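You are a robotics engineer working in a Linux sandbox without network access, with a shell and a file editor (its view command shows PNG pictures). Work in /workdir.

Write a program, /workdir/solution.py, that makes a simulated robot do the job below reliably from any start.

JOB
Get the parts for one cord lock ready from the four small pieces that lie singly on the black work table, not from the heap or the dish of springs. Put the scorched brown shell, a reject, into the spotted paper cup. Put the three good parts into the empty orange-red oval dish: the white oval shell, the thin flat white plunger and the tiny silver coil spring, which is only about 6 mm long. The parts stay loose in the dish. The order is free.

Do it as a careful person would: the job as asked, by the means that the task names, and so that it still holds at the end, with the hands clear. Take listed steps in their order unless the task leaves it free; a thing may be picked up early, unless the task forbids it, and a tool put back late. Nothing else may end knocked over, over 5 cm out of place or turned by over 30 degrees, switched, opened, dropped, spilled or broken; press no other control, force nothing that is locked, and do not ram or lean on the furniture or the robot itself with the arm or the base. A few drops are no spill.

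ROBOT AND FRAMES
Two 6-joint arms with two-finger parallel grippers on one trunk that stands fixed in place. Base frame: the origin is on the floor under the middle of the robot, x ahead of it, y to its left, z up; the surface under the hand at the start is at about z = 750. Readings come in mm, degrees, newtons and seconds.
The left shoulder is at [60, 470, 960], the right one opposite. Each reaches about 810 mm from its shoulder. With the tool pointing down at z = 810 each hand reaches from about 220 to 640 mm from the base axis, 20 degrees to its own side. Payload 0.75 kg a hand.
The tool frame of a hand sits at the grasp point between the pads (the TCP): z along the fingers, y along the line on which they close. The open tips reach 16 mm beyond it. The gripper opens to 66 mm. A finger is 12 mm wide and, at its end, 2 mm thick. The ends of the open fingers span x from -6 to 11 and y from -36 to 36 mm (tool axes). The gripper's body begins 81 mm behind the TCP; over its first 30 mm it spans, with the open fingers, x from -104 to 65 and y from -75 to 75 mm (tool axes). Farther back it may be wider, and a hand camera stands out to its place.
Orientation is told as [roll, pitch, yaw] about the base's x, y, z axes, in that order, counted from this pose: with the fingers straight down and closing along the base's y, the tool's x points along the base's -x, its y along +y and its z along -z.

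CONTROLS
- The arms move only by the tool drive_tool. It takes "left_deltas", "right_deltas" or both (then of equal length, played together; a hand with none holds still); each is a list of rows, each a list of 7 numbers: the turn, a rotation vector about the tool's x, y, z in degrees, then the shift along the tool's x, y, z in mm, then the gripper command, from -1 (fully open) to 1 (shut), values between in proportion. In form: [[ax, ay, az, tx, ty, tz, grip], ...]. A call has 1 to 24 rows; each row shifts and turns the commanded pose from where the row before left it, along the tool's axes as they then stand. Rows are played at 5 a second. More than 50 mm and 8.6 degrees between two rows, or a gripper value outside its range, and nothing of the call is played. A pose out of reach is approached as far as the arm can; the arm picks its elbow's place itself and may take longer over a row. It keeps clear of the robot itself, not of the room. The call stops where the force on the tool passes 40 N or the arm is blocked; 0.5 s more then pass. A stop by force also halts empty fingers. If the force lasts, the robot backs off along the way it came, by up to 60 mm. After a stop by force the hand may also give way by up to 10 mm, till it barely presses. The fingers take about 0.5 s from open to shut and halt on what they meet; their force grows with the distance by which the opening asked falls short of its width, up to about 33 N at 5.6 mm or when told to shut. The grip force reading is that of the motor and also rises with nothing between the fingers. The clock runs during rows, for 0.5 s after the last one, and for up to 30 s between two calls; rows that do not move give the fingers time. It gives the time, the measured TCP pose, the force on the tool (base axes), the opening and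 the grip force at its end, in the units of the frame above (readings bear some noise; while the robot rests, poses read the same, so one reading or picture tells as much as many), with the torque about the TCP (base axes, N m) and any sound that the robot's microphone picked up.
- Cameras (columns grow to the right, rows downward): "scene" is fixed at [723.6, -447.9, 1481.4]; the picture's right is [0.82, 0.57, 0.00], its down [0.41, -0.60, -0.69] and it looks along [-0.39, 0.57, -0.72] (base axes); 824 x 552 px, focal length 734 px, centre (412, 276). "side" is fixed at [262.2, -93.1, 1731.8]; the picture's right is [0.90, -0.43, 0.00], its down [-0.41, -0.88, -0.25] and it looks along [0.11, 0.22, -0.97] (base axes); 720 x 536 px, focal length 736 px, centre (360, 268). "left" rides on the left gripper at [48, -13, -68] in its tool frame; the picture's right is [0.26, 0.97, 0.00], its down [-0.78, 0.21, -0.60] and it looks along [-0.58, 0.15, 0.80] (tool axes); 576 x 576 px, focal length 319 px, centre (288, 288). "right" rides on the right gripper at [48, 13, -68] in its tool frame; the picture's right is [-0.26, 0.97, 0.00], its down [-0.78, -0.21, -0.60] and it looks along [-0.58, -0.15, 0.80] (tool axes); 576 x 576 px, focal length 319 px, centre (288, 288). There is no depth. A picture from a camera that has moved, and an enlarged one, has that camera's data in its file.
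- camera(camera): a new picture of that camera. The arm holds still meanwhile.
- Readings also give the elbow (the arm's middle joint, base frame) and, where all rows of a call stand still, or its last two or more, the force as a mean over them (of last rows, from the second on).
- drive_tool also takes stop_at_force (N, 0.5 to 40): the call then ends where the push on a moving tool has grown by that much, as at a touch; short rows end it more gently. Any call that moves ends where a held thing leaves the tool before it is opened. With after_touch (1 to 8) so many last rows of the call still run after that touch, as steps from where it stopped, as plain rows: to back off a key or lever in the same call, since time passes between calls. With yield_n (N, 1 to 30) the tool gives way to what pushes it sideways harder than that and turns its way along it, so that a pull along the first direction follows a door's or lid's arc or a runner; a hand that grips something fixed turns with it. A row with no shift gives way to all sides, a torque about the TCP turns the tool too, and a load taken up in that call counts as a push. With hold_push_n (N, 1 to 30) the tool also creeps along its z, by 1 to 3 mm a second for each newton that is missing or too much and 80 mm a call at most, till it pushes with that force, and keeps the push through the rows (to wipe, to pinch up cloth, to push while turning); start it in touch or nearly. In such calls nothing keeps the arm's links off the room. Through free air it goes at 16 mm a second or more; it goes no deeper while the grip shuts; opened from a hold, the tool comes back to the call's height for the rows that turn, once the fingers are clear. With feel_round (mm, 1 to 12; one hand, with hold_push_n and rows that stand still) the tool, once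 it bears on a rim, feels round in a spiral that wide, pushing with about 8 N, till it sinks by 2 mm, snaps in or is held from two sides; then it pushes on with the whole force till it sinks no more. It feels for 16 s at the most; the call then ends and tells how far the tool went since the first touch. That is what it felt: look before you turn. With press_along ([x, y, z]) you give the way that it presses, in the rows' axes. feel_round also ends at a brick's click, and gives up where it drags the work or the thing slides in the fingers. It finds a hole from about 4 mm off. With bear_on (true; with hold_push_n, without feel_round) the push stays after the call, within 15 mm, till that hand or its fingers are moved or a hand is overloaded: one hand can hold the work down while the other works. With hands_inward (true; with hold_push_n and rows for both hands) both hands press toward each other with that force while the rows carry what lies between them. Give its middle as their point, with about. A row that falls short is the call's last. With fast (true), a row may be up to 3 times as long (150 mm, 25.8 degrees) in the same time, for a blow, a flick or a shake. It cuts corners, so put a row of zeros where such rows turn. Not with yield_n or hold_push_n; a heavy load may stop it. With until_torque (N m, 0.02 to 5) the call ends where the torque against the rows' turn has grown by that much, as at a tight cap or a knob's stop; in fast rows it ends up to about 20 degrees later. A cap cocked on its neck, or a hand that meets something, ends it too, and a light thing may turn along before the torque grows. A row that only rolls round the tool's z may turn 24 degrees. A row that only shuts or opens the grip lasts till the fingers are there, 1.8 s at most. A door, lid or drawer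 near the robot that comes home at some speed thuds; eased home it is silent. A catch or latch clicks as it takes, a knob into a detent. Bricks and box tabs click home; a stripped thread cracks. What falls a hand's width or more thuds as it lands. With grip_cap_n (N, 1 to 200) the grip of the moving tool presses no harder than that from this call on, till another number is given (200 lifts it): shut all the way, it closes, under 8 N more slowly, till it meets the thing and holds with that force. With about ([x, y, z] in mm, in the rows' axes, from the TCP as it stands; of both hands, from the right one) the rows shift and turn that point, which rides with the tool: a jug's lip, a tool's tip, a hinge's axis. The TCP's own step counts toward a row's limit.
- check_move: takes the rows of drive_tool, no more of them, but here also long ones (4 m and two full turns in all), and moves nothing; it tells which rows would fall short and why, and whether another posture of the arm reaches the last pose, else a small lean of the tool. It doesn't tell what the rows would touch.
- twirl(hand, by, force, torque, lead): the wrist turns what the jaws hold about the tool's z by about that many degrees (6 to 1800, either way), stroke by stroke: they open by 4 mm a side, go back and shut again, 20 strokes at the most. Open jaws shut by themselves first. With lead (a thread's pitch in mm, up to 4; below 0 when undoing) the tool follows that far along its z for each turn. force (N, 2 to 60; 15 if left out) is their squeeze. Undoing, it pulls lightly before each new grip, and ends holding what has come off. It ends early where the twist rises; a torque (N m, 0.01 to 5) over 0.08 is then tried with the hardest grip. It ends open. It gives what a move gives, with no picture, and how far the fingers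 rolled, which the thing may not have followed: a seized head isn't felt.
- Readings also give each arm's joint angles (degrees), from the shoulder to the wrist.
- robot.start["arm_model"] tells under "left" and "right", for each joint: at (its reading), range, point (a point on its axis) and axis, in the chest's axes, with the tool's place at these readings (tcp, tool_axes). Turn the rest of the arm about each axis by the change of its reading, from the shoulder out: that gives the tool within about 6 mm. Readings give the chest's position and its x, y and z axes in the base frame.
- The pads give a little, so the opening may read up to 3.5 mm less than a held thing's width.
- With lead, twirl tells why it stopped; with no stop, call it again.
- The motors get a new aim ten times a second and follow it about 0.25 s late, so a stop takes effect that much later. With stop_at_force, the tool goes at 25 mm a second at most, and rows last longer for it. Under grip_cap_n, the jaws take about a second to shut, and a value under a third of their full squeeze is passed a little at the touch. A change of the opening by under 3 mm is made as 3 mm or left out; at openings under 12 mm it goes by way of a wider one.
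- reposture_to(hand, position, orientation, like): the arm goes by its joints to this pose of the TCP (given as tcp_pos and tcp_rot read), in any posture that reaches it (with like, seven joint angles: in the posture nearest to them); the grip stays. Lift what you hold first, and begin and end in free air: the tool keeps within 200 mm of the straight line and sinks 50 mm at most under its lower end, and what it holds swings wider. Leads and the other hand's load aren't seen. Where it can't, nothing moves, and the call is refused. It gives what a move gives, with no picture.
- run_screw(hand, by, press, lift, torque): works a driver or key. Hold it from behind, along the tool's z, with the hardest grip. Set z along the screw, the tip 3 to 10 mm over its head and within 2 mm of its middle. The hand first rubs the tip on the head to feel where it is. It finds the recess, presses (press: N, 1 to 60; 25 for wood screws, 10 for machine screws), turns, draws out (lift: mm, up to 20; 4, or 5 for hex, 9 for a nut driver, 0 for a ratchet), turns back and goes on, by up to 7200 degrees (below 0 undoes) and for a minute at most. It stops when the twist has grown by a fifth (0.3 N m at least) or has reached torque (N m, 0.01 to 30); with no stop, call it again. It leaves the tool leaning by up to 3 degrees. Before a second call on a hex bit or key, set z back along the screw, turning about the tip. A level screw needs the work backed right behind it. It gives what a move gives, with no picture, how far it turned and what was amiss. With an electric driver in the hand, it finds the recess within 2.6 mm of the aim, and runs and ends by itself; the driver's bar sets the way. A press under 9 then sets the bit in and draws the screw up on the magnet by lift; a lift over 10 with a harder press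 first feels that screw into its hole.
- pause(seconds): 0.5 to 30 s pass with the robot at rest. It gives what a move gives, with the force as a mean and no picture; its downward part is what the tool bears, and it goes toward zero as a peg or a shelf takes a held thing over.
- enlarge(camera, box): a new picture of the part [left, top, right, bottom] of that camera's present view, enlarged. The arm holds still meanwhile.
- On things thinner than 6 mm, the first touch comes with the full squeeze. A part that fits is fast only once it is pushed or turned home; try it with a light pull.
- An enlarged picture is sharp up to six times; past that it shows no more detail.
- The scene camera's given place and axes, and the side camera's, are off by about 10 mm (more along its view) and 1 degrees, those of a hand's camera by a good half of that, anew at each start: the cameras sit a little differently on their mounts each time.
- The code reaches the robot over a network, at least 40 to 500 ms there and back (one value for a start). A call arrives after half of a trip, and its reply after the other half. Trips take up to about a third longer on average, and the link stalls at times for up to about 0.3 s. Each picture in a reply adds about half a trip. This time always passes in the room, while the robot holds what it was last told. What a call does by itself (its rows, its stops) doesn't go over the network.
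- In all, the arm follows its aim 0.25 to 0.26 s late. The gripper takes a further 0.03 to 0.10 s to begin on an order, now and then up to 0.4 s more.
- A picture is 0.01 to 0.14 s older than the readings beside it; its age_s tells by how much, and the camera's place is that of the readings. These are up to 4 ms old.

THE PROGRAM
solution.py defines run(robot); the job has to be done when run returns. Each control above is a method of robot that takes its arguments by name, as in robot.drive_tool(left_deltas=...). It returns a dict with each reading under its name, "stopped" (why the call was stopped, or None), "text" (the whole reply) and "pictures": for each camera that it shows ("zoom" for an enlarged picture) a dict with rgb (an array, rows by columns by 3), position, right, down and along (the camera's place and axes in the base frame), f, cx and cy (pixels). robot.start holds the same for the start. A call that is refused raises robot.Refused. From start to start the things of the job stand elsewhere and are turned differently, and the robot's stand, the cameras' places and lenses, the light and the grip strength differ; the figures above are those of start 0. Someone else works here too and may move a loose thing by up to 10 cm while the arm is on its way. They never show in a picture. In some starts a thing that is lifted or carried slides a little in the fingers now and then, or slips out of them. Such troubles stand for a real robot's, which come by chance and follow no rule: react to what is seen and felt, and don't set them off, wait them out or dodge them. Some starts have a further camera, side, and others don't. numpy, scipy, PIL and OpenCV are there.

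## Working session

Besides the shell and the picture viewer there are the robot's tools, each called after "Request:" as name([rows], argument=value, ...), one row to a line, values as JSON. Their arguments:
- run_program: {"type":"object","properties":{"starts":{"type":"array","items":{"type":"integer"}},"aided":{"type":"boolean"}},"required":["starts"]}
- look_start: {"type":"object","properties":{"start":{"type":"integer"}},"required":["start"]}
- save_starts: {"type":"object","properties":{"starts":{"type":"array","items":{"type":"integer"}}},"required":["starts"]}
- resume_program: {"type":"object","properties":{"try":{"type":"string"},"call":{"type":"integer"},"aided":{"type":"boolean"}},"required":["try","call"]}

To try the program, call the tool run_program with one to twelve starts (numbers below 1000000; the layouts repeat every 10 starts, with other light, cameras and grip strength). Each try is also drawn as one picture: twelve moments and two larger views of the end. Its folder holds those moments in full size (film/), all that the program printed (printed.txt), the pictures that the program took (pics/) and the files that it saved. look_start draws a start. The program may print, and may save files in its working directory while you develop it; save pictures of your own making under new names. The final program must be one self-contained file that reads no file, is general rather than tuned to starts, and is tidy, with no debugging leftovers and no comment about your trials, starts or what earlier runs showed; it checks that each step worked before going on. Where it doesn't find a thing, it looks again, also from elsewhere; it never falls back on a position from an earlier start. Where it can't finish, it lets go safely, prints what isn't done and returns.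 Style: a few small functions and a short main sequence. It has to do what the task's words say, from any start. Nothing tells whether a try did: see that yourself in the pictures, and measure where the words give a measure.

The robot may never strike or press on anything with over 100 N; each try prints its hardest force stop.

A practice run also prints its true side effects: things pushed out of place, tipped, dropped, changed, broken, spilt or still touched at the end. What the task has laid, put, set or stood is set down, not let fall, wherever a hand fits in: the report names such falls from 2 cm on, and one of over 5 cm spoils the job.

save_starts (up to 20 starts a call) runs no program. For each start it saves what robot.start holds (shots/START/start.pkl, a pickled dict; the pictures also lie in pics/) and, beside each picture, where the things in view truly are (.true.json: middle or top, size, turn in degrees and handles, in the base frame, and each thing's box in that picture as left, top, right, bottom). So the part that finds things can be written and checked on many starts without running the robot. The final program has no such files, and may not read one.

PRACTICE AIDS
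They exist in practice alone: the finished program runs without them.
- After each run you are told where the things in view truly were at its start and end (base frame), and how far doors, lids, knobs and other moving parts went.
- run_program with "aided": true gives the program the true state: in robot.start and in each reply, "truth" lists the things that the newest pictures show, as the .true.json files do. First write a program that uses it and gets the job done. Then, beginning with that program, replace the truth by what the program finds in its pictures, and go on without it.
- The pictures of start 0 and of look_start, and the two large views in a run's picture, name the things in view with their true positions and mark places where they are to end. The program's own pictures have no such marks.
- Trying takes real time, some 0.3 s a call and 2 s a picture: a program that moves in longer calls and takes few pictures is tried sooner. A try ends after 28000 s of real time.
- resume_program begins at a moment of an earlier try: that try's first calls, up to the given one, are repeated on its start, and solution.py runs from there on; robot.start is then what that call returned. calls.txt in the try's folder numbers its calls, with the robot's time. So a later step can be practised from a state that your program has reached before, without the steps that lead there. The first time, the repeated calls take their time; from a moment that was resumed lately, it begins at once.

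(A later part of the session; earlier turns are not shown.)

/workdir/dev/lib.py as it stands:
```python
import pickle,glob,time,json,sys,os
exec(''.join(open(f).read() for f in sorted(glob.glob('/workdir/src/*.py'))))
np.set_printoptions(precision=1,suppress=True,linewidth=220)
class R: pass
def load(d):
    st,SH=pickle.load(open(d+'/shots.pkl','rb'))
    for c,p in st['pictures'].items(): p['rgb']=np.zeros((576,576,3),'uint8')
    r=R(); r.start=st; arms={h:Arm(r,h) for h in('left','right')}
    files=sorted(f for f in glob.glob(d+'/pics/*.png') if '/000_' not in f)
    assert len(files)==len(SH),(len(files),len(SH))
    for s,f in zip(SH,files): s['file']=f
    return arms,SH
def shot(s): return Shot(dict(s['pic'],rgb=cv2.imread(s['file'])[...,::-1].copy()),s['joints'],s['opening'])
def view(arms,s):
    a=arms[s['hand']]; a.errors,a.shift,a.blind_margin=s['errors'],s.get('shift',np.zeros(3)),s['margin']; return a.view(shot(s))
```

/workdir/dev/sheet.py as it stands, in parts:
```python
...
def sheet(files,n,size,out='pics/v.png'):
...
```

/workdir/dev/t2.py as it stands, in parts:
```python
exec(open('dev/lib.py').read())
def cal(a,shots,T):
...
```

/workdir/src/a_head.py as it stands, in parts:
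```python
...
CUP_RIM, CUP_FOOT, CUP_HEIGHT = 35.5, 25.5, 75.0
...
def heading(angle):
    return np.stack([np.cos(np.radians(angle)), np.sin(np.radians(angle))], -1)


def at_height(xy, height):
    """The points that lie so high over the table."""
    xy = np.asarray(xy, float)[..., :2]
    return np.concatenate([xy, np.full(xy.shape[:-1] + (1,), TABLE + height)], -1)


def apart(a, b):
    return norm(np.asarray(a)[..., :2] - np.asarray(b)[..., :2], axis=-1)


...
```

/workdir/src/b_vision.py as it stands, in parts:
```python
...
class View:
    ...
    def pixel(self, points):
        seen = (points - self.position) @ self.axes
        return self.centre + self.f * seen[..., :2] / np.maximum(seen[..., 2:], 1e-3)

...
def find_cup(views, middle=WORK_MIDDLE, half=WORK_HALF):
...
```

```bash
cd /workdir; grep -v 'shot\|plan_' runs/007_start0/log.txt | cut -c1-165 | awk '/take_stock/{f=1} f||!/step/' | head -100
```

```text
2 4s     open r 66.0 -> 66.1 0.1 h273.3
14 20s fit_errors right dish[422. -61.] 96 s0.74 err[-4. -5.] 45 -> dish[422.3 -58.2] 91.73043228954681 s0.48 err[-3.7 -2.2] cpu0.1
14 20s   errors [ 5.8  0.9  0.8 -0.1  0.3  0.3 -0.   0.   0.   0.7  0.6  3.3]
14 20s fit_errors right dish[422.3 -58.2] 91.73043228954681 s0.48 err[-3.7 -2.2] 15 -> dish[420.6 -58.8] 91.65323856096532 s0.49 err[-5.4 -2.8] cpu0.1
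14 20s   errors [ 5.6  1.3  0.3 -0.1  0.5  0.3 -0.   0.1  0.1  0.8  0.8  3.3]
14 20s fit_errors right dish[420.6 -58.8] 91.65323856096532 s0.49 err[-5.4 -2.8] 5 -> dish[420.6 -60.4] 91.56469075331718 s0.48 err[-5.4 -4.4] cpu0.1
14 20s   errors [ 4.4  2.4  0.2  0.   0.7  0.5 -0.   0.1  0.2  0.7  0.8  3.3]
15 23s     open r 30.0 -> 29.9 0.0 h142.8
17 25s sight_fingertips right dish[420.6 -60.4] 91.56469075331718 s0.48 err[-5.4 -4.4] ->  cpu0.2
17 25s fit_errors right dish[420.6 -60.4] 91.56469075331718 s0.48 err[-5.4 -4.4] 5 -> dish[420.7 -61.2] 91.38352327050296 s0.54 err[-5.3 -5.2] cpu0.1
17 25s   errors [ 4.6 -0.2  3.  -0.   0.6  0.6 -0.  -0.1 -0.1  0.6  1.3  3.4]
17 25s calibrate right ->  cpu2.2
19 30s     open l 66.0 -> 66.1 0.0 h215.7
33 49s fit_errors left dish[425. -49.] 96 s0.72 err[-1.  7.] 45 -> dish[429.6 -50.9] 91.38117764118388 s0.41 err[3.6 5.1] cpu0.1
33 49s   errors [-0.3  0.  -4.9 -0.1 -0.   0.  -0.  -0.2 -0.1 -1.1 -0.5 -2.8]
33 49s fit_errors left dish[429.6 -50.9] 91.38117764118388 s0.41 err[3.6 5.1] 15 -> dish[428.7 -51.4] 91.38611174536504 s0.39 err[2.7 4.6] cpu0.1
33 49s   errors [-0.4 -0.2 -6.  -0.3 -0.   0.1 -0.  -0.  -0.1 -1.  -0.6 -2.9]
33 49s fit_errors left dish[428.7 -51.4] 91.38611174536504 s0.39 err[2.7 4.6] 5 -> dish[427.2 -52.3] 91.00722905502005 s0.39 err[1.2 3.7] cpu0.1
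33 49s   errors [ 0.3 -0.6 -8.4 -0.7 -0.2 -0.1 -0.   0.3 -0.2 -0.8 -0.6 -3.2]
34 52s     open l 30.0 -> 29.9 0.1 h150.7
37 55s sight_fingertips left dish[427.2 -52.3] 91.00722905502005 s0.39 err[1.2 3.7] ->  cpu0.1
37 55s fit_errors left dish[427.2 -52.3] 91.00722905502005 s0.39 err[1.2 3.7] 5 -> dish[430.5 -51.1] 91.59883947399774 s0.48 err[4.5 4.9] cpu0.1
37 55s   errors [ 1.3 -0.4 -4.5 -0.2 -0.2 -0.4 -0.   0.1 -0.7 -1.2 -0.2 -3.1]
37 55s calibrate left ->  cpu2.1
37 55s take_stock ->  cpu9.9
37 55s    dish[420.7 -61.2] 91.59883947399774 s0.48 err[-5.3 -5.2]
37 55s    reject[548.6  24.7] w16.8@0/24.3 s1.0 err[-1.4 -5.3]
37 55s    spring[286.1  -5.4] w3.8@90/11.7 s15.7 err
37 55s    plunger[ 287.4 -116.3] w16.3@93/21.0 s1.0 err[-2.6 -6.3]
37 55s    shell[367.7 115.9] w17.8@90/24.2 s1.0 err[-2.3 -4.1]
37 55s    cup[596.4 111.6]  s0.49 err[-3.6 -4.4]
38 62s     open l 33.3 -> 33.1 0.1 h118.8
39 64s     step l to [367.7 115.9 865. ] [0. 0. 0.] err [ -1.9   1.5 -13. ] [-1.4  1.2 -1. ] h101.5 f [ 14.8 -15.8  -3.1] w33.1 push0.4
40 64s spot left dish -> None cpu0.2
40 64s spot left cup -> None cpu0.3
41 64s close_look left shell -> shell[366.7 113.3] w17.3@90/24.1 s1.0 err[-3.3 -6.7] cpu0.1
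42 67s     open l 32.8 -> 33.1 0.2 h101.1
43 67s     step l to [366.7 113.3 850. ] [0. 0. 0.] err [ 1.8  0.3 -0.3] [-0.1 -0.   0.1] h99.7 f [ 15.9 -15.5  -2.8] w33.1 push0.8
44 69s     step l to [366.7 113.3 778. ] [0. 0. 0.] err [ 6.1 -7.7 22.2] [ 1.5 -1.8 -0. ] h49.5 f [ 3.8 -2.5  6.7] w33.1 push7.2
45 70s     step l to [366.7 113.3 778. ] [0. 0. 0.] err [-0.8  0.  -0.1] [ 0.2 -0.3 -0. ] h27.8 f [ 0.9 -0.5  5. ] w33.1 push5.1
46 70s close_look left shell -> shell[368.  113.3] w17.3@90/24.1 s1.0 err[-2.  -6.7] cpu0.1
47 71s     step l to [368.  113.3 768.9] [0. 0. 0.] err [-4.1  2.7 -5. ] [-0.4  0.5 -0.1] h13.7 f [-7.7  6.5  5.6] w33.1 push0.8
48 71s     step l to [368.  113.3 759.4] [0. 0. 0.] err [-1.8  1.6 -2.2] [-0.4  0.3  0.2] h7.1 f [-13.   12.2   5.4] w33.1 push-2.8
49 72s     step l to [368.  113.3 754.2] [0. 0. 0.] err [ 1.4 -1.5 -0.4] [ 0.3 -0.3  0.1] h3.7 f [-9.1  9.8  5.1] w33.1 push-1.2
50 73s     step l to [368.  113.3 750.8] [0. 0. 0.] err [ 1.7 -1.3  1.1] [ 0.3 -0.3  0.1] h1.8 f [-11.6  10.9   5.1] w33.1 push-0.7
51 74s     step l to [368.  113.3 748.9] [0. 0. 0.] err [ 1.7 -1.4  3. ] [ 0.2 -0.3 -0.2] h1.8 f [-7.9  7.4  8.3] w33.1 push3.7
52 75s     step l to [368.  113.3 748.9] [0. 0. 0.] err [ 1.7 -1.4  2.9] [ 0.2 -0.3 -0.2] h1.7 f [-2.4  2.1 11.3] w33.1 push9.5
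52 75s reach_for shell -> plan left c0.5 tip[366.7 113.3 750. ] aim[0. 0. 0.] o32.8 cpu1.9
53 76s     open l 0.0 -> 15.7 33.1 h1.8
61 83s     lift [ 0.6 -3.4  2.2] 8 push-1.2
62 84s     step l to [370.7 111.6 794. ] [ 0.5 -0.5  0. ] err [-1.9  2.1 -3.8] [-0.2  0.2  0.1] h40.1 f [-0.9  3.2 -8.8] w15.4 push-8.8
62 84s take left shell -> None cpu0.0
63 86s     step l to [414.  -24.1 794. ] [  7.8  -1.7 -12. ] err [ 4.8 -1.7 25.2] [ 1.4 -1.2  1.1] h68.1 f [-18.7  27.5  -0.7] w15.4 push-7.2
64 86s     step l to [414.  -24.1 794. ] [  7.8  -1.7 -12. ] err [ 1.9 -0.5 -0.2] [ 0.2  0.1 -0.5] h43.0 f [-10.5  16.    3.7] w15.4 push-1.9
65 86s spot left dish -> dish[428. -64.] 96 s0.31 err[ 2. -8.] cpu0.2
66 88s     step l to [424.2 -28.2 784.8] [  7.3  -3.3 -24. ] err [-2.6 -0.8 -0.6] [-0.   0.1  0.1] h33.4 f [-22.2  28.3   1.1] w15.4 push-8.2
67 89s     step l to [424.2 -28.2 775.2] [  7.3  -3.3 -24. ] err [-1.9 -0.3  0.8] [-0.2  0.3 -0.2] h25.2 f [-17.2  22.1   3.4] w15.4 push-5.2
68 90s     step l to [424.2 -28.2 768.6] [  7.3  -3.3 -24. ] err [ 2.5 -1.8  4.6] [ 0.5 -0.6 -0.1] h22.3 f [ 4.7 -6.7  5.3] w15.4 push6.9
69 91s     step l to [424.2 -28.2 766.8] [  7.3  -3.3 -24. ] err [ 1.2 -0.3 -1.1] [ 0.1 -0.2 -0.1] h14.9 f [ 4.7 -6.3  4.4] w15.4 push6.3
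70 92s     step l to [424.2 -28.2 761.7] [  7.3  -3.3 -24. ] err [-0.8  2.4 -3.1] [-0.2  0.2 -0.2] h7.9 f [  8.6 -11.9   3.2] w15.4 push7.0
71 93s     step l to [424.2 -28.2 755.7] [  7.3  -3.3 -24. ] err [0.1 1.5 1.3] [-0.1  0.   0.2] h6.2 f [-16.4  22.9   5.2] w15.4 push-3.6
72 94s     step l to [424.2 -28.2 754. ] [  7.3  -3.3 -24. ] err [ 1.6 -0.8  3. ] [ 0.2 -0.2  0.3] h6.2 f [-20.2  29.3   6.4] w15.4 push-4.0
73 94s     step l to [424.2 -28.2 754. ] [  7.3  -3.3 -24. ] err [ 1.6 -1.   3. ] [ 0.2 -0.3  0.2] h6.2 f [1.1 1.1 9.4] w15.4 push8.4
80 101s put_in_dish left shell TROUBLE the left arm was stopped: stopped in row 1 (left hand): the force on the tool passed its limit at 40 N (the readings are from 
81 102s     step l to [423.7 -31.3 794. ] [  7.3  -3.4 -24. ] err [ -3.9   5.8 -21.1] [-0.9  1.4  0. ] h22.1 f [ 0.2 -2.1 -8.3] w15.4 push-7.1
82 103s     step l to [423.7 -31.3 794. ] [  7.3  -3.4 -24. ] err [ 1.1 -1.6  2.2] [-0.   0.2  0.2] h45.5 f [-4.8  5.9 -7.4] w15.4 push-8.7
83 105s     step l to [366.7 113.3 794. ] [0. 0. 0.] err [ 3.4 -3.8  5. ] [ 0.1 -1.3 -1.2] h48.8 f [ 13.7 -15.1  -5.3] w15.4 push0.2
84 106s     step l to [366.7 113.3 790. ] [0. 0. 0.] err [ 1.3 -0.2  6. ] [ 0.3 -0.6  0.5] h45.9 f [ 11.5 -11.1  -1.9] w15.4 push2.3
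85 106s     step l to [366.7 113.3 787. ] [0. 0. 0.] err [ 0.7 -2.8  8.6] [ 0.7 -0.9  0.1] h45.4 f [ 4.6 -4.8  3.1] w15.4 push4.3
86 107s     step l to [366.7 113.3 786.6] [0. 0. 0.] err [-0.8 -0.6  2.5] [ 0.2 -0.1 -0.4] h39.0 f [-8.4  8.5  3.1] w15.4 push0.0
87 108s     step l to [366.7 113.3 780.1] [0. 0. 0.] err [-1.1 -0.5  1.6] [ 0.1 -0.1 -0.2] h31.6 f [-2.7  2.1  6.5] w15.4 push4.4
88 109s     step l to [366.7 113.3 772.6] [0. 0. 0.] err [ 0.4  1.1 -1.2] [-0.1  0.2 -0.1] h21.3 f [-4.2  3.7  5. ] w15.4 push2.1
89 110s     step l to [366.7 113.3 764.3] [0. 0. 0.] err [ 1.   0.2 -0.9] [-0.   0.   0.2] h13.3 f [-2.7  2.7  6.2] w15.4 push3.7
90 111s     step l to [366.7 113.3 758.9] [0. 0. 0.] err [ 2.1 -0.7  1. ] [ 0.2 -0.3  0.2] h9.9 f [ 4.  -3.5  5.5] w15.4 push6.6
91 111s     step l to [366.7 113.3 756.6] [0. 0. 0.] err [-0.1 -0.7  0.6] [ 0.2 -0.2  0.1] h7.2 f [-1.2  1.8  4.6] w15.4 push4.2
92 112s     step l to [366.7 113.3 754.2] [0. 0. 0.] err [-1.   0.4 -0.4] [-0.1  0.1  0. ] h3.8 f [-0.3  1.2  5.5] w15.4 push4.1
93 113s     step l to [366.7 113.3 750.8] [0. 0. 0.] err [-1.6  1.   0.9] [-0.2  0.2 -0.1] h1.6 f [-9.6 10.2  9.6] w15.4 push3.3
94 114s     step l to [366.7 113.3 748.7] [0. 0. 0.] err [-1.1  0.5  3. ] [-0.1  0.1 -0.2] h1.7 f [-9.3  8.5 15.7] w15.7 push8.9
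95 115s     step l to [366.7 113.3 748.7] [0. 0. 0.] err [ 0.3 -1.1  3. ] [ 0.1 -0.2 -0.2] h1.6 f [-13.7  14.   18.3] w15.7 push8.7
104 123s     lift [ 4.2 -3.6  2.5] 9 push-3.0
105 124s     open l 32.8 -> 32.5 0.2 h4.1
106 125s     step l to [366.7 113.3 810. ] [0. 0. 0.] err [-1.5  2.6 -3.6] [-0.2  0.3  0.1] h56.3 f [-1.9  1.7 -9.1] w32.5 push-9.1
107 126s     open l 66.0 -> 65.5 0.1 h59.6
108 128s     open l 32.8 -> 32.5 0.0 h60.2
109 129s     step l to [366.3 115.1 865. ] [ 0.1 -0.1  0.2] err [-1.8  1.5 -3.7] [-0.1  0.   0.1] h111.3 f [-0.7  2.3 -9. ] w32.5 push-8.5
110 130s     step l to [368.  113.3 865. ] [0. 0. 0.] err [ 1.1 -1.4  6.3] [ 0.5 -0.6  0.2] h121.1 f [-4.7  5.8 -6.3] w32.5 push-6.6
111 130s spot left dish -> dish[476.  14.] 16 s0.30 err[49. 72.] cpu0.2
111 130s spot left cup -> cup[382.   10.8]  s0.71 err[-218.  -105.2] cpu0.3
112 130s close_look left shell -> shell[367.3 109.6] w17.3@90/24.2 s1.0 err[-3.7 -6.4] cpu0.1
113 132s     open l 32.8 -> 32.5 0.0 h122.0
114 133s     step l to [367.3 109.6 850. ] [0. 0. 0.] err [ 2.9  0.3 13.9] [ 0.4 -0.5 -0. ] h113.7 f [-8.9 11.2  0.5] w32.5 push-2.9
115 135s     step l to [367.3 109.6 778. ] [0. 0. 0.] err [ 2.3 -4.   3. ] [ 0.7 -0.9 -0.5] h30.7 f [ 4.1 -2.3  6.4] w32.5 push7.0
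116 135s close_look left shell -> shell[368.7 109.9] w17.2@90/24.1 s1.0 err[-2.3 -6.1] cpu0.1
117 136s     step l to [368.7 109.9 772. ] [0. 0. 0.] err [-2.  -0.9 -3. ] [-0.2  0.1 -0.2] h19.0 f [-6.9  6.4  2.8] w32.5 push0.3
118 137s     step l to [368.7 109.9 762.7] [0. 0. 0.] err [-2.5  2.1 -0.4] [-0.7  0.7  0. ] h12.1 f [-8.2  7.4  5.4] w32.5 push0.1
119 138s     step l to [368.7 109.9 758.3] [0. 0. 0.] err [ 1.9 -0.2 -0.2] [ 0.1 -0.2 -0.1] h8.1 f [-6.3  8.8  4.4] w32.5 push-0.9
120 138s     step l to [368.7 109.9 755.1] [0. 0. 0.] err [ 2.5 -0.5  0.6] [ 0.2 -0.2  0. ] h5.6 f [-5.8  6.7  5.3] w32.5 push0.8
121 139s     step l to [368.7 109.9 752.7] [0. 0. 0.] err [ 1.4 -1.8  1.2] [ 0.2 -0.2 -0.1] h3.8 f [ 1.  -1.2  5.9] w32.5 push5.5
122 140s     step l to [368.7 109.9 750.9] [0. 0. 0.] err [ 0.6 -0.9  1.1] [ 0.3 -0.3 -0.1] h1.9 f [ 5.2 -2.4  8.5] w32.5 push9.6
123 141s     step l to [368.7 109.9 749. ] [0. 0. 0.] err [ 0.8 -0.9  2.9] [ 0.4 -0.3  0.1] h1.8 f [ 0.2  0.5 11.6] w32.5 push10.2
```

```bash
cd /workdir; cat > dev/t3.py <<'E'
exec(open('dev/lib.py').read())
sys.path.insert(0,'dev'); from sheet import sheet
ims=[]
for d in ('007_start0','007_start2','007_start9'):
    arms,SH=load('runs/'+d); print({h:(a.model['axis'][:2]) for h,a in arms.items()}) if d=='007_start0' else 0
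    k=0
    for s in SH:
        if s['args'] or s['hand']!='left' or s['margin']>2: continue
        v=view(arms,s); T=s['truth']
        if apart(v.position,T['cup'])>130: continue
        c=find_cup([v]); im=v.rgb[...,::-1].copy()
        for p in v.pixel(at_height(c.xy+CUP_RIM*heading(np.arange(0,360,20)),75)): cv2.circle(im,tuple(int(x) for x in np.clip(p,-99,999)),2,(0,255,0),-1)
        im[cv2.morphologyEx(v.free,cv2.MORPH_GRADIENT,np.ones((3,3)))>0]=(255,255,0)
        cv2.putText(im,f"{d[-6:]} {s['n']} {c.score:.2f} {c.xy-T['cup'][:2]}",(5,560),0,0.8,(0,255,255),2); ims.append(im); k+=1
        if k==4: break
sheet(ims,4,430)
E
python3 dev/t3.py
```

```text
{'left': array([[ 0. ,  0. , -1. ],
       [ 0.8,  0.6,  0. ]]), 'right': array([[ 0. ,  0. ,  1. ],
       [-0.8,  0.6,  0. ]])}
```

View /workdir/pics/v.png

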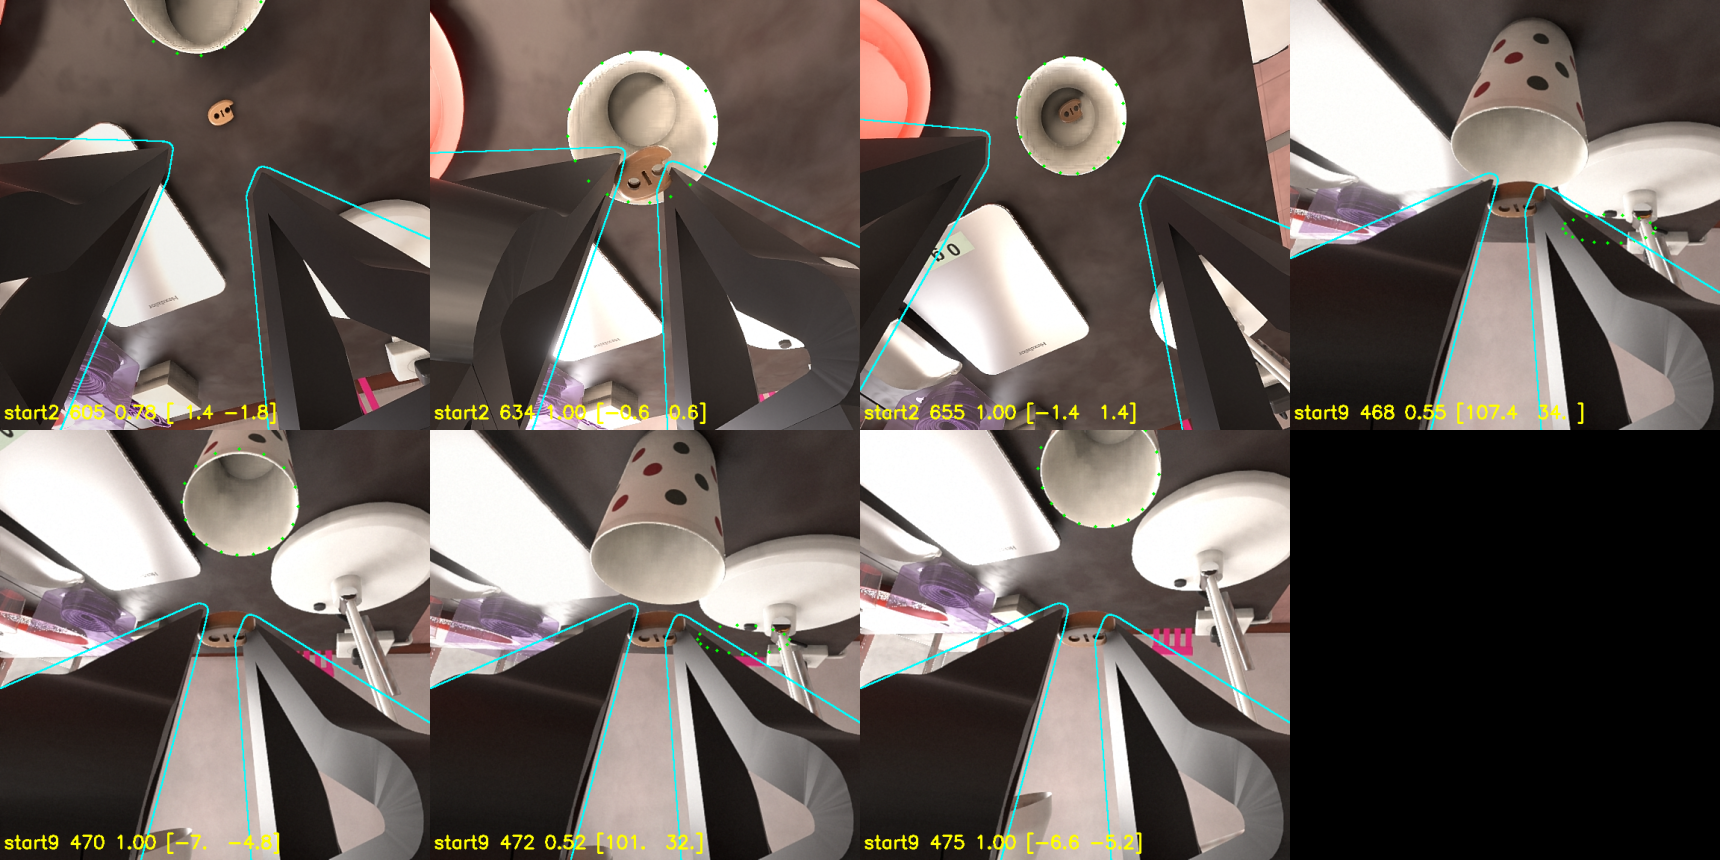

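```bash
cd /workdir; grep -v 'shot\|plan_' runs/007_start9/log.txt | cut -c1-165 | grep -B14 -A3 -m1 'right arm was stopped'; echo; grep 'spot left dish\|search dish' runs/007_start2/log.txt | head -12 | cut -c1-120; echo;  grep -v 'shot' runs/007_start2/log.txt | cut -c1-165 | grep -A30 -m1 'take left reject'; grep 'lift' runs/007_start*/log.txt | cut -c10-100 | awk 'NR%3==0' | head -20
```

```text
104 150s spot right cup -> None cpu0.3
105 150s close_look right plunger -> plunger[ 285.5 -113.9] w16.0@90/20.7 s1.0 err[-4.5 -3.9] cpu0.1
106 152s     open r 31.5 -> 30.1 0.0 h118.7
107 153s     step r to [ 285.5 -113.9  850. ] [0. 0. 0.] err [3.3 0.8 5.2] [ 0.7  0.2 -0. ] h105.1 f [2.7 2.6 6. ] w30.1 push5.9
108 154s     step r to [ 285.5 -113.9  778. ] [0. 0. 0.] err [-1.   3.2  0.7] [-0.2  0.3  0.1] h28.6 f [2.5 2.6 5.4] w30.1 push5.9
109 154s close_look right plunger -> plunger[ 286.5 -112.7] w15.8@90/20.4 s1.0 err[-3.5 -2.7] cpu0.1
110 156s     step r to [ 286.5 -112.7  769.7] [0. 0. 0.] err [-2.5  1.2 -1.9] [-0.4  0.   0.1] h17.8 f [0.3 2.4 6.9] w30.1 push6.8
111 157s     step r to [ 286.5 -112.7  761.9] [0. 0. 0.] err [-0.2 -0.1  0.1] [ 0.1 -0.2  0.2] h11.9 f [1.6 3.9 5.6] w30.1 push6.4
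112 158s     step r to [ 286.5 -112.7  758. ] [0. 0. 0.] err [ 0.   0.  -0.8] [0.2 0.  0. ] h7.2 f [2.3 3.9 5.9] w30.1 push6.7
113 159s     step r to [ 286.5 -112.7  754.2] [0. 0. 0.] err [ 0.1 -0.2 -0.4] [ 0.2 -0.1 -0.1] h3.8 f [1.6 3.1 5.3] w30.1 push5.8
114 160s     step r to [ 286.5 -112.7  750.8] [0. 0. 0.] err [-0.3 -1.8 -0.2] [-0.3 -0.1 -0.4] h0.5 f [-1.4 -1.8  8.7] w30.1 push6.7
115 161s     step r to [ 286.5 -112.7  747.6] [0. 0. 0.] err [-0.  -1.3  3. ] [-0.2  0.  -0.3] h0.5 f [ 2.3  1.4 18.2] w31.0 push16.6
116 162s     step r to [ 286.5 -112.7  747.6] [0. 0. 0.] err [ 0.2 -1.1  3.1] [-0.2  0.  -0.3] h0.6 f [-5.4 -8.3 23. ] w31.4 push15.8
116 162s reach_for plunger -> plan right c0.6 tip[ 285.5 -113.9  750. ] aim[0. 0. 0.] o31.5 cpu1.8
117 162s take right plunger TROUBLE the right arm was stopped: stopped in row 1 (right hand): the force on the tool passed its limit at 51 N (the readings are from a
118 164s     step r to [ 287.4 -115.9  794. ] [ 0.1 -0.4  0. ] err [ -4.2  -8.3 -13.4] [-1.1 -1.8  0.1] h30.1 f [ -0.7   0.  -10. ] w14.4 push-9.1
119 165s     step r to [ 287.4 -115.9  794. ] [ 0.1 -0.4  0. ] err [ 0.5 -1.6 -0.7] [-0.2 -0.5  0.1] h43.2 f [ -0.9  -2.4 -10. ] w14.4 push-9.9
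120 166s     step r to [ 285.5 -113.9  794. ] [0. 0. 0.] err [1.4 0.7 1.7] [ 0.  -0.1 -0.1] h45.7 f [ 4.5  5.2 -6.6] w14.4 push-5.4

41 72s spot left dish -> None cpu0.2
66 99s spot left dish -> None cpu0.2
69 102s spot left dish -> dish[329. -37.] 96 s0.64 err[2. 5.] cpu0.2
69 102s search dish -> None cpu0.3
72 106s spot left dish -> None cpu0.2
75 109s spot left dish -> dish[329. -40.] 96 s0.66 err[2. 2.] cpu0.2
75 109s search dish -> None cpu0.3
78 113s spot left dish -> dish[344. -43.] 108 s0.25 err[17. -1.] cpu0.2
81 116s spot left dish -> dish[329. -37.] 96 s0.65 err[2. 5.] cpu0.2
81 116s search dish -> None cpu0.3
84 120s spot left dish -> None cpu0.2
87 123s spot left dish -> dish[329. -40.] 96 s0.65 err[2. 2.] cpu0.2

631 730s take left reject -> None cpu0.0
631 730s plan_release left reject 19.6 -> plan left c16.7 tip[426.9 150.4 796.3] aim[ -3.    2.7 -42. ] o24.6 cpu0.8
632 732s     step l to [500.1 129.9 852. ] [ -6.    5.4 -42.1] err [ 0.9 -0.1  0.1] [ 0.3 -0.1  0.2] h101.4 f [ 0.  0. -7.] w19.6 push-6.4
633 733s     step l to [429.8 147.8 852. ] [ -3.    2.7 -42. ] err [ 3.2 -1.2  5.7] [ 0.4 -0.3 -0.2] h107.4 f [ 16.5 -12.9  -2. ] w19.6 push1.1
634 733s spot left cup -> cup[428.4 149.6]  s1.00 err[-0.6  0.6] cpu0.3
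634 733s plan_release left reject 19.6 -> plan left c16.7 tip[424.9 152.8 796.3] aim[ -3.    2.7 -42. ] o24.6 cpu0.9
635 736s     step l to [427.3 150.6 844. ] [ -3.    2.7 -42. ] err [-1.   0.9  1.8] [ 0.  -0.  -0.2] h95.4 f [ 15.3 -12.8  -2.3] w19.6 push1.0
636 737s     step l to [426.9 150.9 836. ] [ -3.    2.7 -42. ] err [ 0.6 -1.5  6.8] [ 0.8 -0.6  0.2] h92.6 f [10.  -8.2  0.3] w19.6 push2.2
637 738s     step l to [426.9 150.9 836. ] [ -3.    2.7 -42. ] err [ 0.5 -1.4  6.6] [ 0.8 -0.6 -0.2] h92.4 f [-0.3  0.4  1.9] w19.6 push1.5
638 738s     step l to [426.9 150.9 836. ] [ -3.    2.7 -42. ] err [-1.  -0.9  2.5] [ 0.1 -0.3 -0.2] h88.2 f [-12.6  10.3  -0.2] w19.6 push-3.0
639 740s     step l to [426.5 151.3 828.1] [ -3.    2.7 -42. ] err [ 0.4 -1.   2.2] [-0.1 -0.   0.1] h79.9 f [-3.2  1.8  4.2] w19.6 push2.6
640 740s     step l to [426.1 151.7 820.1] [ -3.    2.7 -42. ] err [ 1.2 -1.4  1.5] [ 0.2 -0.2  0.1] h71.3 f [ 2.6 -1.2  6.5] w19.6 push6.4
641 742s     step l to [425.7 152.  812.2] [ -3.    2.7 -42. ] err [ 0.1  0.3 -0.8] [ 0.1 -0.1 -0.3] h61.0 f [ 2.1 -1.4  5.3] w19.6 push5.1
642 742s     step l to [425.3 152.4 804.2] [ -3.    2.7 -42. ] err [-0.8  1.2 -1.1] [-0.4  0.5 -0. ] h52.6 f [-5.6  3.7  4.8] w19.6 push2.0
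643 743s     step l to [424.9 152.8 796.3] [ -3.    2.7 -42. ] err [ 1.4 -0.7  0.7] [ 0.3 -0.2 -0.1] h46.6 f [ 2.3 -2.6  4.9] w19.6 push5.2
644 745s     open l 24.6 -> 24.1 0.1 h45.0
651 752s     lift [ 1.  -0.2  2.7] 7 push-4.4
652 753s     step l to [428.4 149.6 865. ] [ -3.    2.7 -42. ] err [-0.4  2.6 -1.2] [ 0.  -0.   0.2] h113.5 f [ 1.7 -0.3 -8.3] w24.1 push-7.3
652 753s put_in_cup left reject -> None cpu2.1
653 755s     open l 66.0 -> 66.1 0.0 h117.3
654 756s     step l to [438.2 140.8 886.7] [-11.9  10.7 -42. ] err [ 2.6 -1.2 17. ] [ 1.7 -1.6  0.6] h152.4 f [-17.2  14.9  -2.7] w66.1 push-4.1
655 756s spot left cup -> cup[427.6 150.4]  s1.00 err[-1.4  1.4] cpu0.3
655 756s brown_in_cup cup[427.6 150.4]  s1.00 err[-1.4  1.4] -> True cpu0.0
655 756s settle reject -> True cpu4.6
656 760s     step l to [300. 420. 970.] [0. 0. 0.] err [-0.9 -3.2 -2.9] [-1.7 -0.2 -0.6] h216.8 f [12.1 -3.1  0.1] w66.1 push0.6
start0/log.txt:134 151s     lift [-0.2 -4.   1.8] 9 push-2.3
start0/log.txt:265 275s     lift [1.1 4.7 2. ] 8 push-1.6
start0/log.txt:360 365s     lift [-2.3  3.   1.7] 7 push0.2
start0/log.txt:453 468s     lift [2.7 0.3 2.8] 3 push-3.8
start0/log.txt:545 568s     lift [ 0.5 -0.7  1.9] 2 push-3.9
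start0/log.txt:638 679s     lift [-0.1 -1.2  2.6] 5 push-0.6
start0/log.txt:727 776s     lift [ 1.9 -0.5  1.8] 2 push1.3
start2/log.txt:107 145s     lift [ 0.5 -0.2  3.2] 8 push-2.1
start2/log.txt:227 277s     lift [ 1.8 -1.2  1.9] 9 push-4.1
start2/log.txt:345 405s     lift [ 6.6 -3.2  5.2] 9 push-3.7
start2/log.txt:449 524s     lift [2.1 2.9 1.3] 10 push-0.9
start2/log.txt:568 656s     lift [ 2.2 -3.2  1.4] 9 push-7.1
start2/log.txt:651 752s     lift [ 1.  -0.2  2.7] 7 push-4.4
start9/log.txt:141 186s     lift [4.1 3.2 2. ] 9 push-3.8
start9/log.txt:272 320s     lift [3.  4.6 2.3] 9 push-1.1
start9/log.txt:402 455s     lift [-2.4  2.9  1.4] 9 push-3.9
start9/log.txt:509 570s     lift [0.3 1.  3.8] 5 push-6.6
start9/log.txt:604 671s     lift [ 1.3 -1.1  3.6] 1 push-2.3
start9/log.txt:729 803s     lift [ 0.4 -0.5  1. ] 6 push3.3
start9/log.txt:835 914s     lift [ 0.1 -1.6  3.1] 9 push1.8
```

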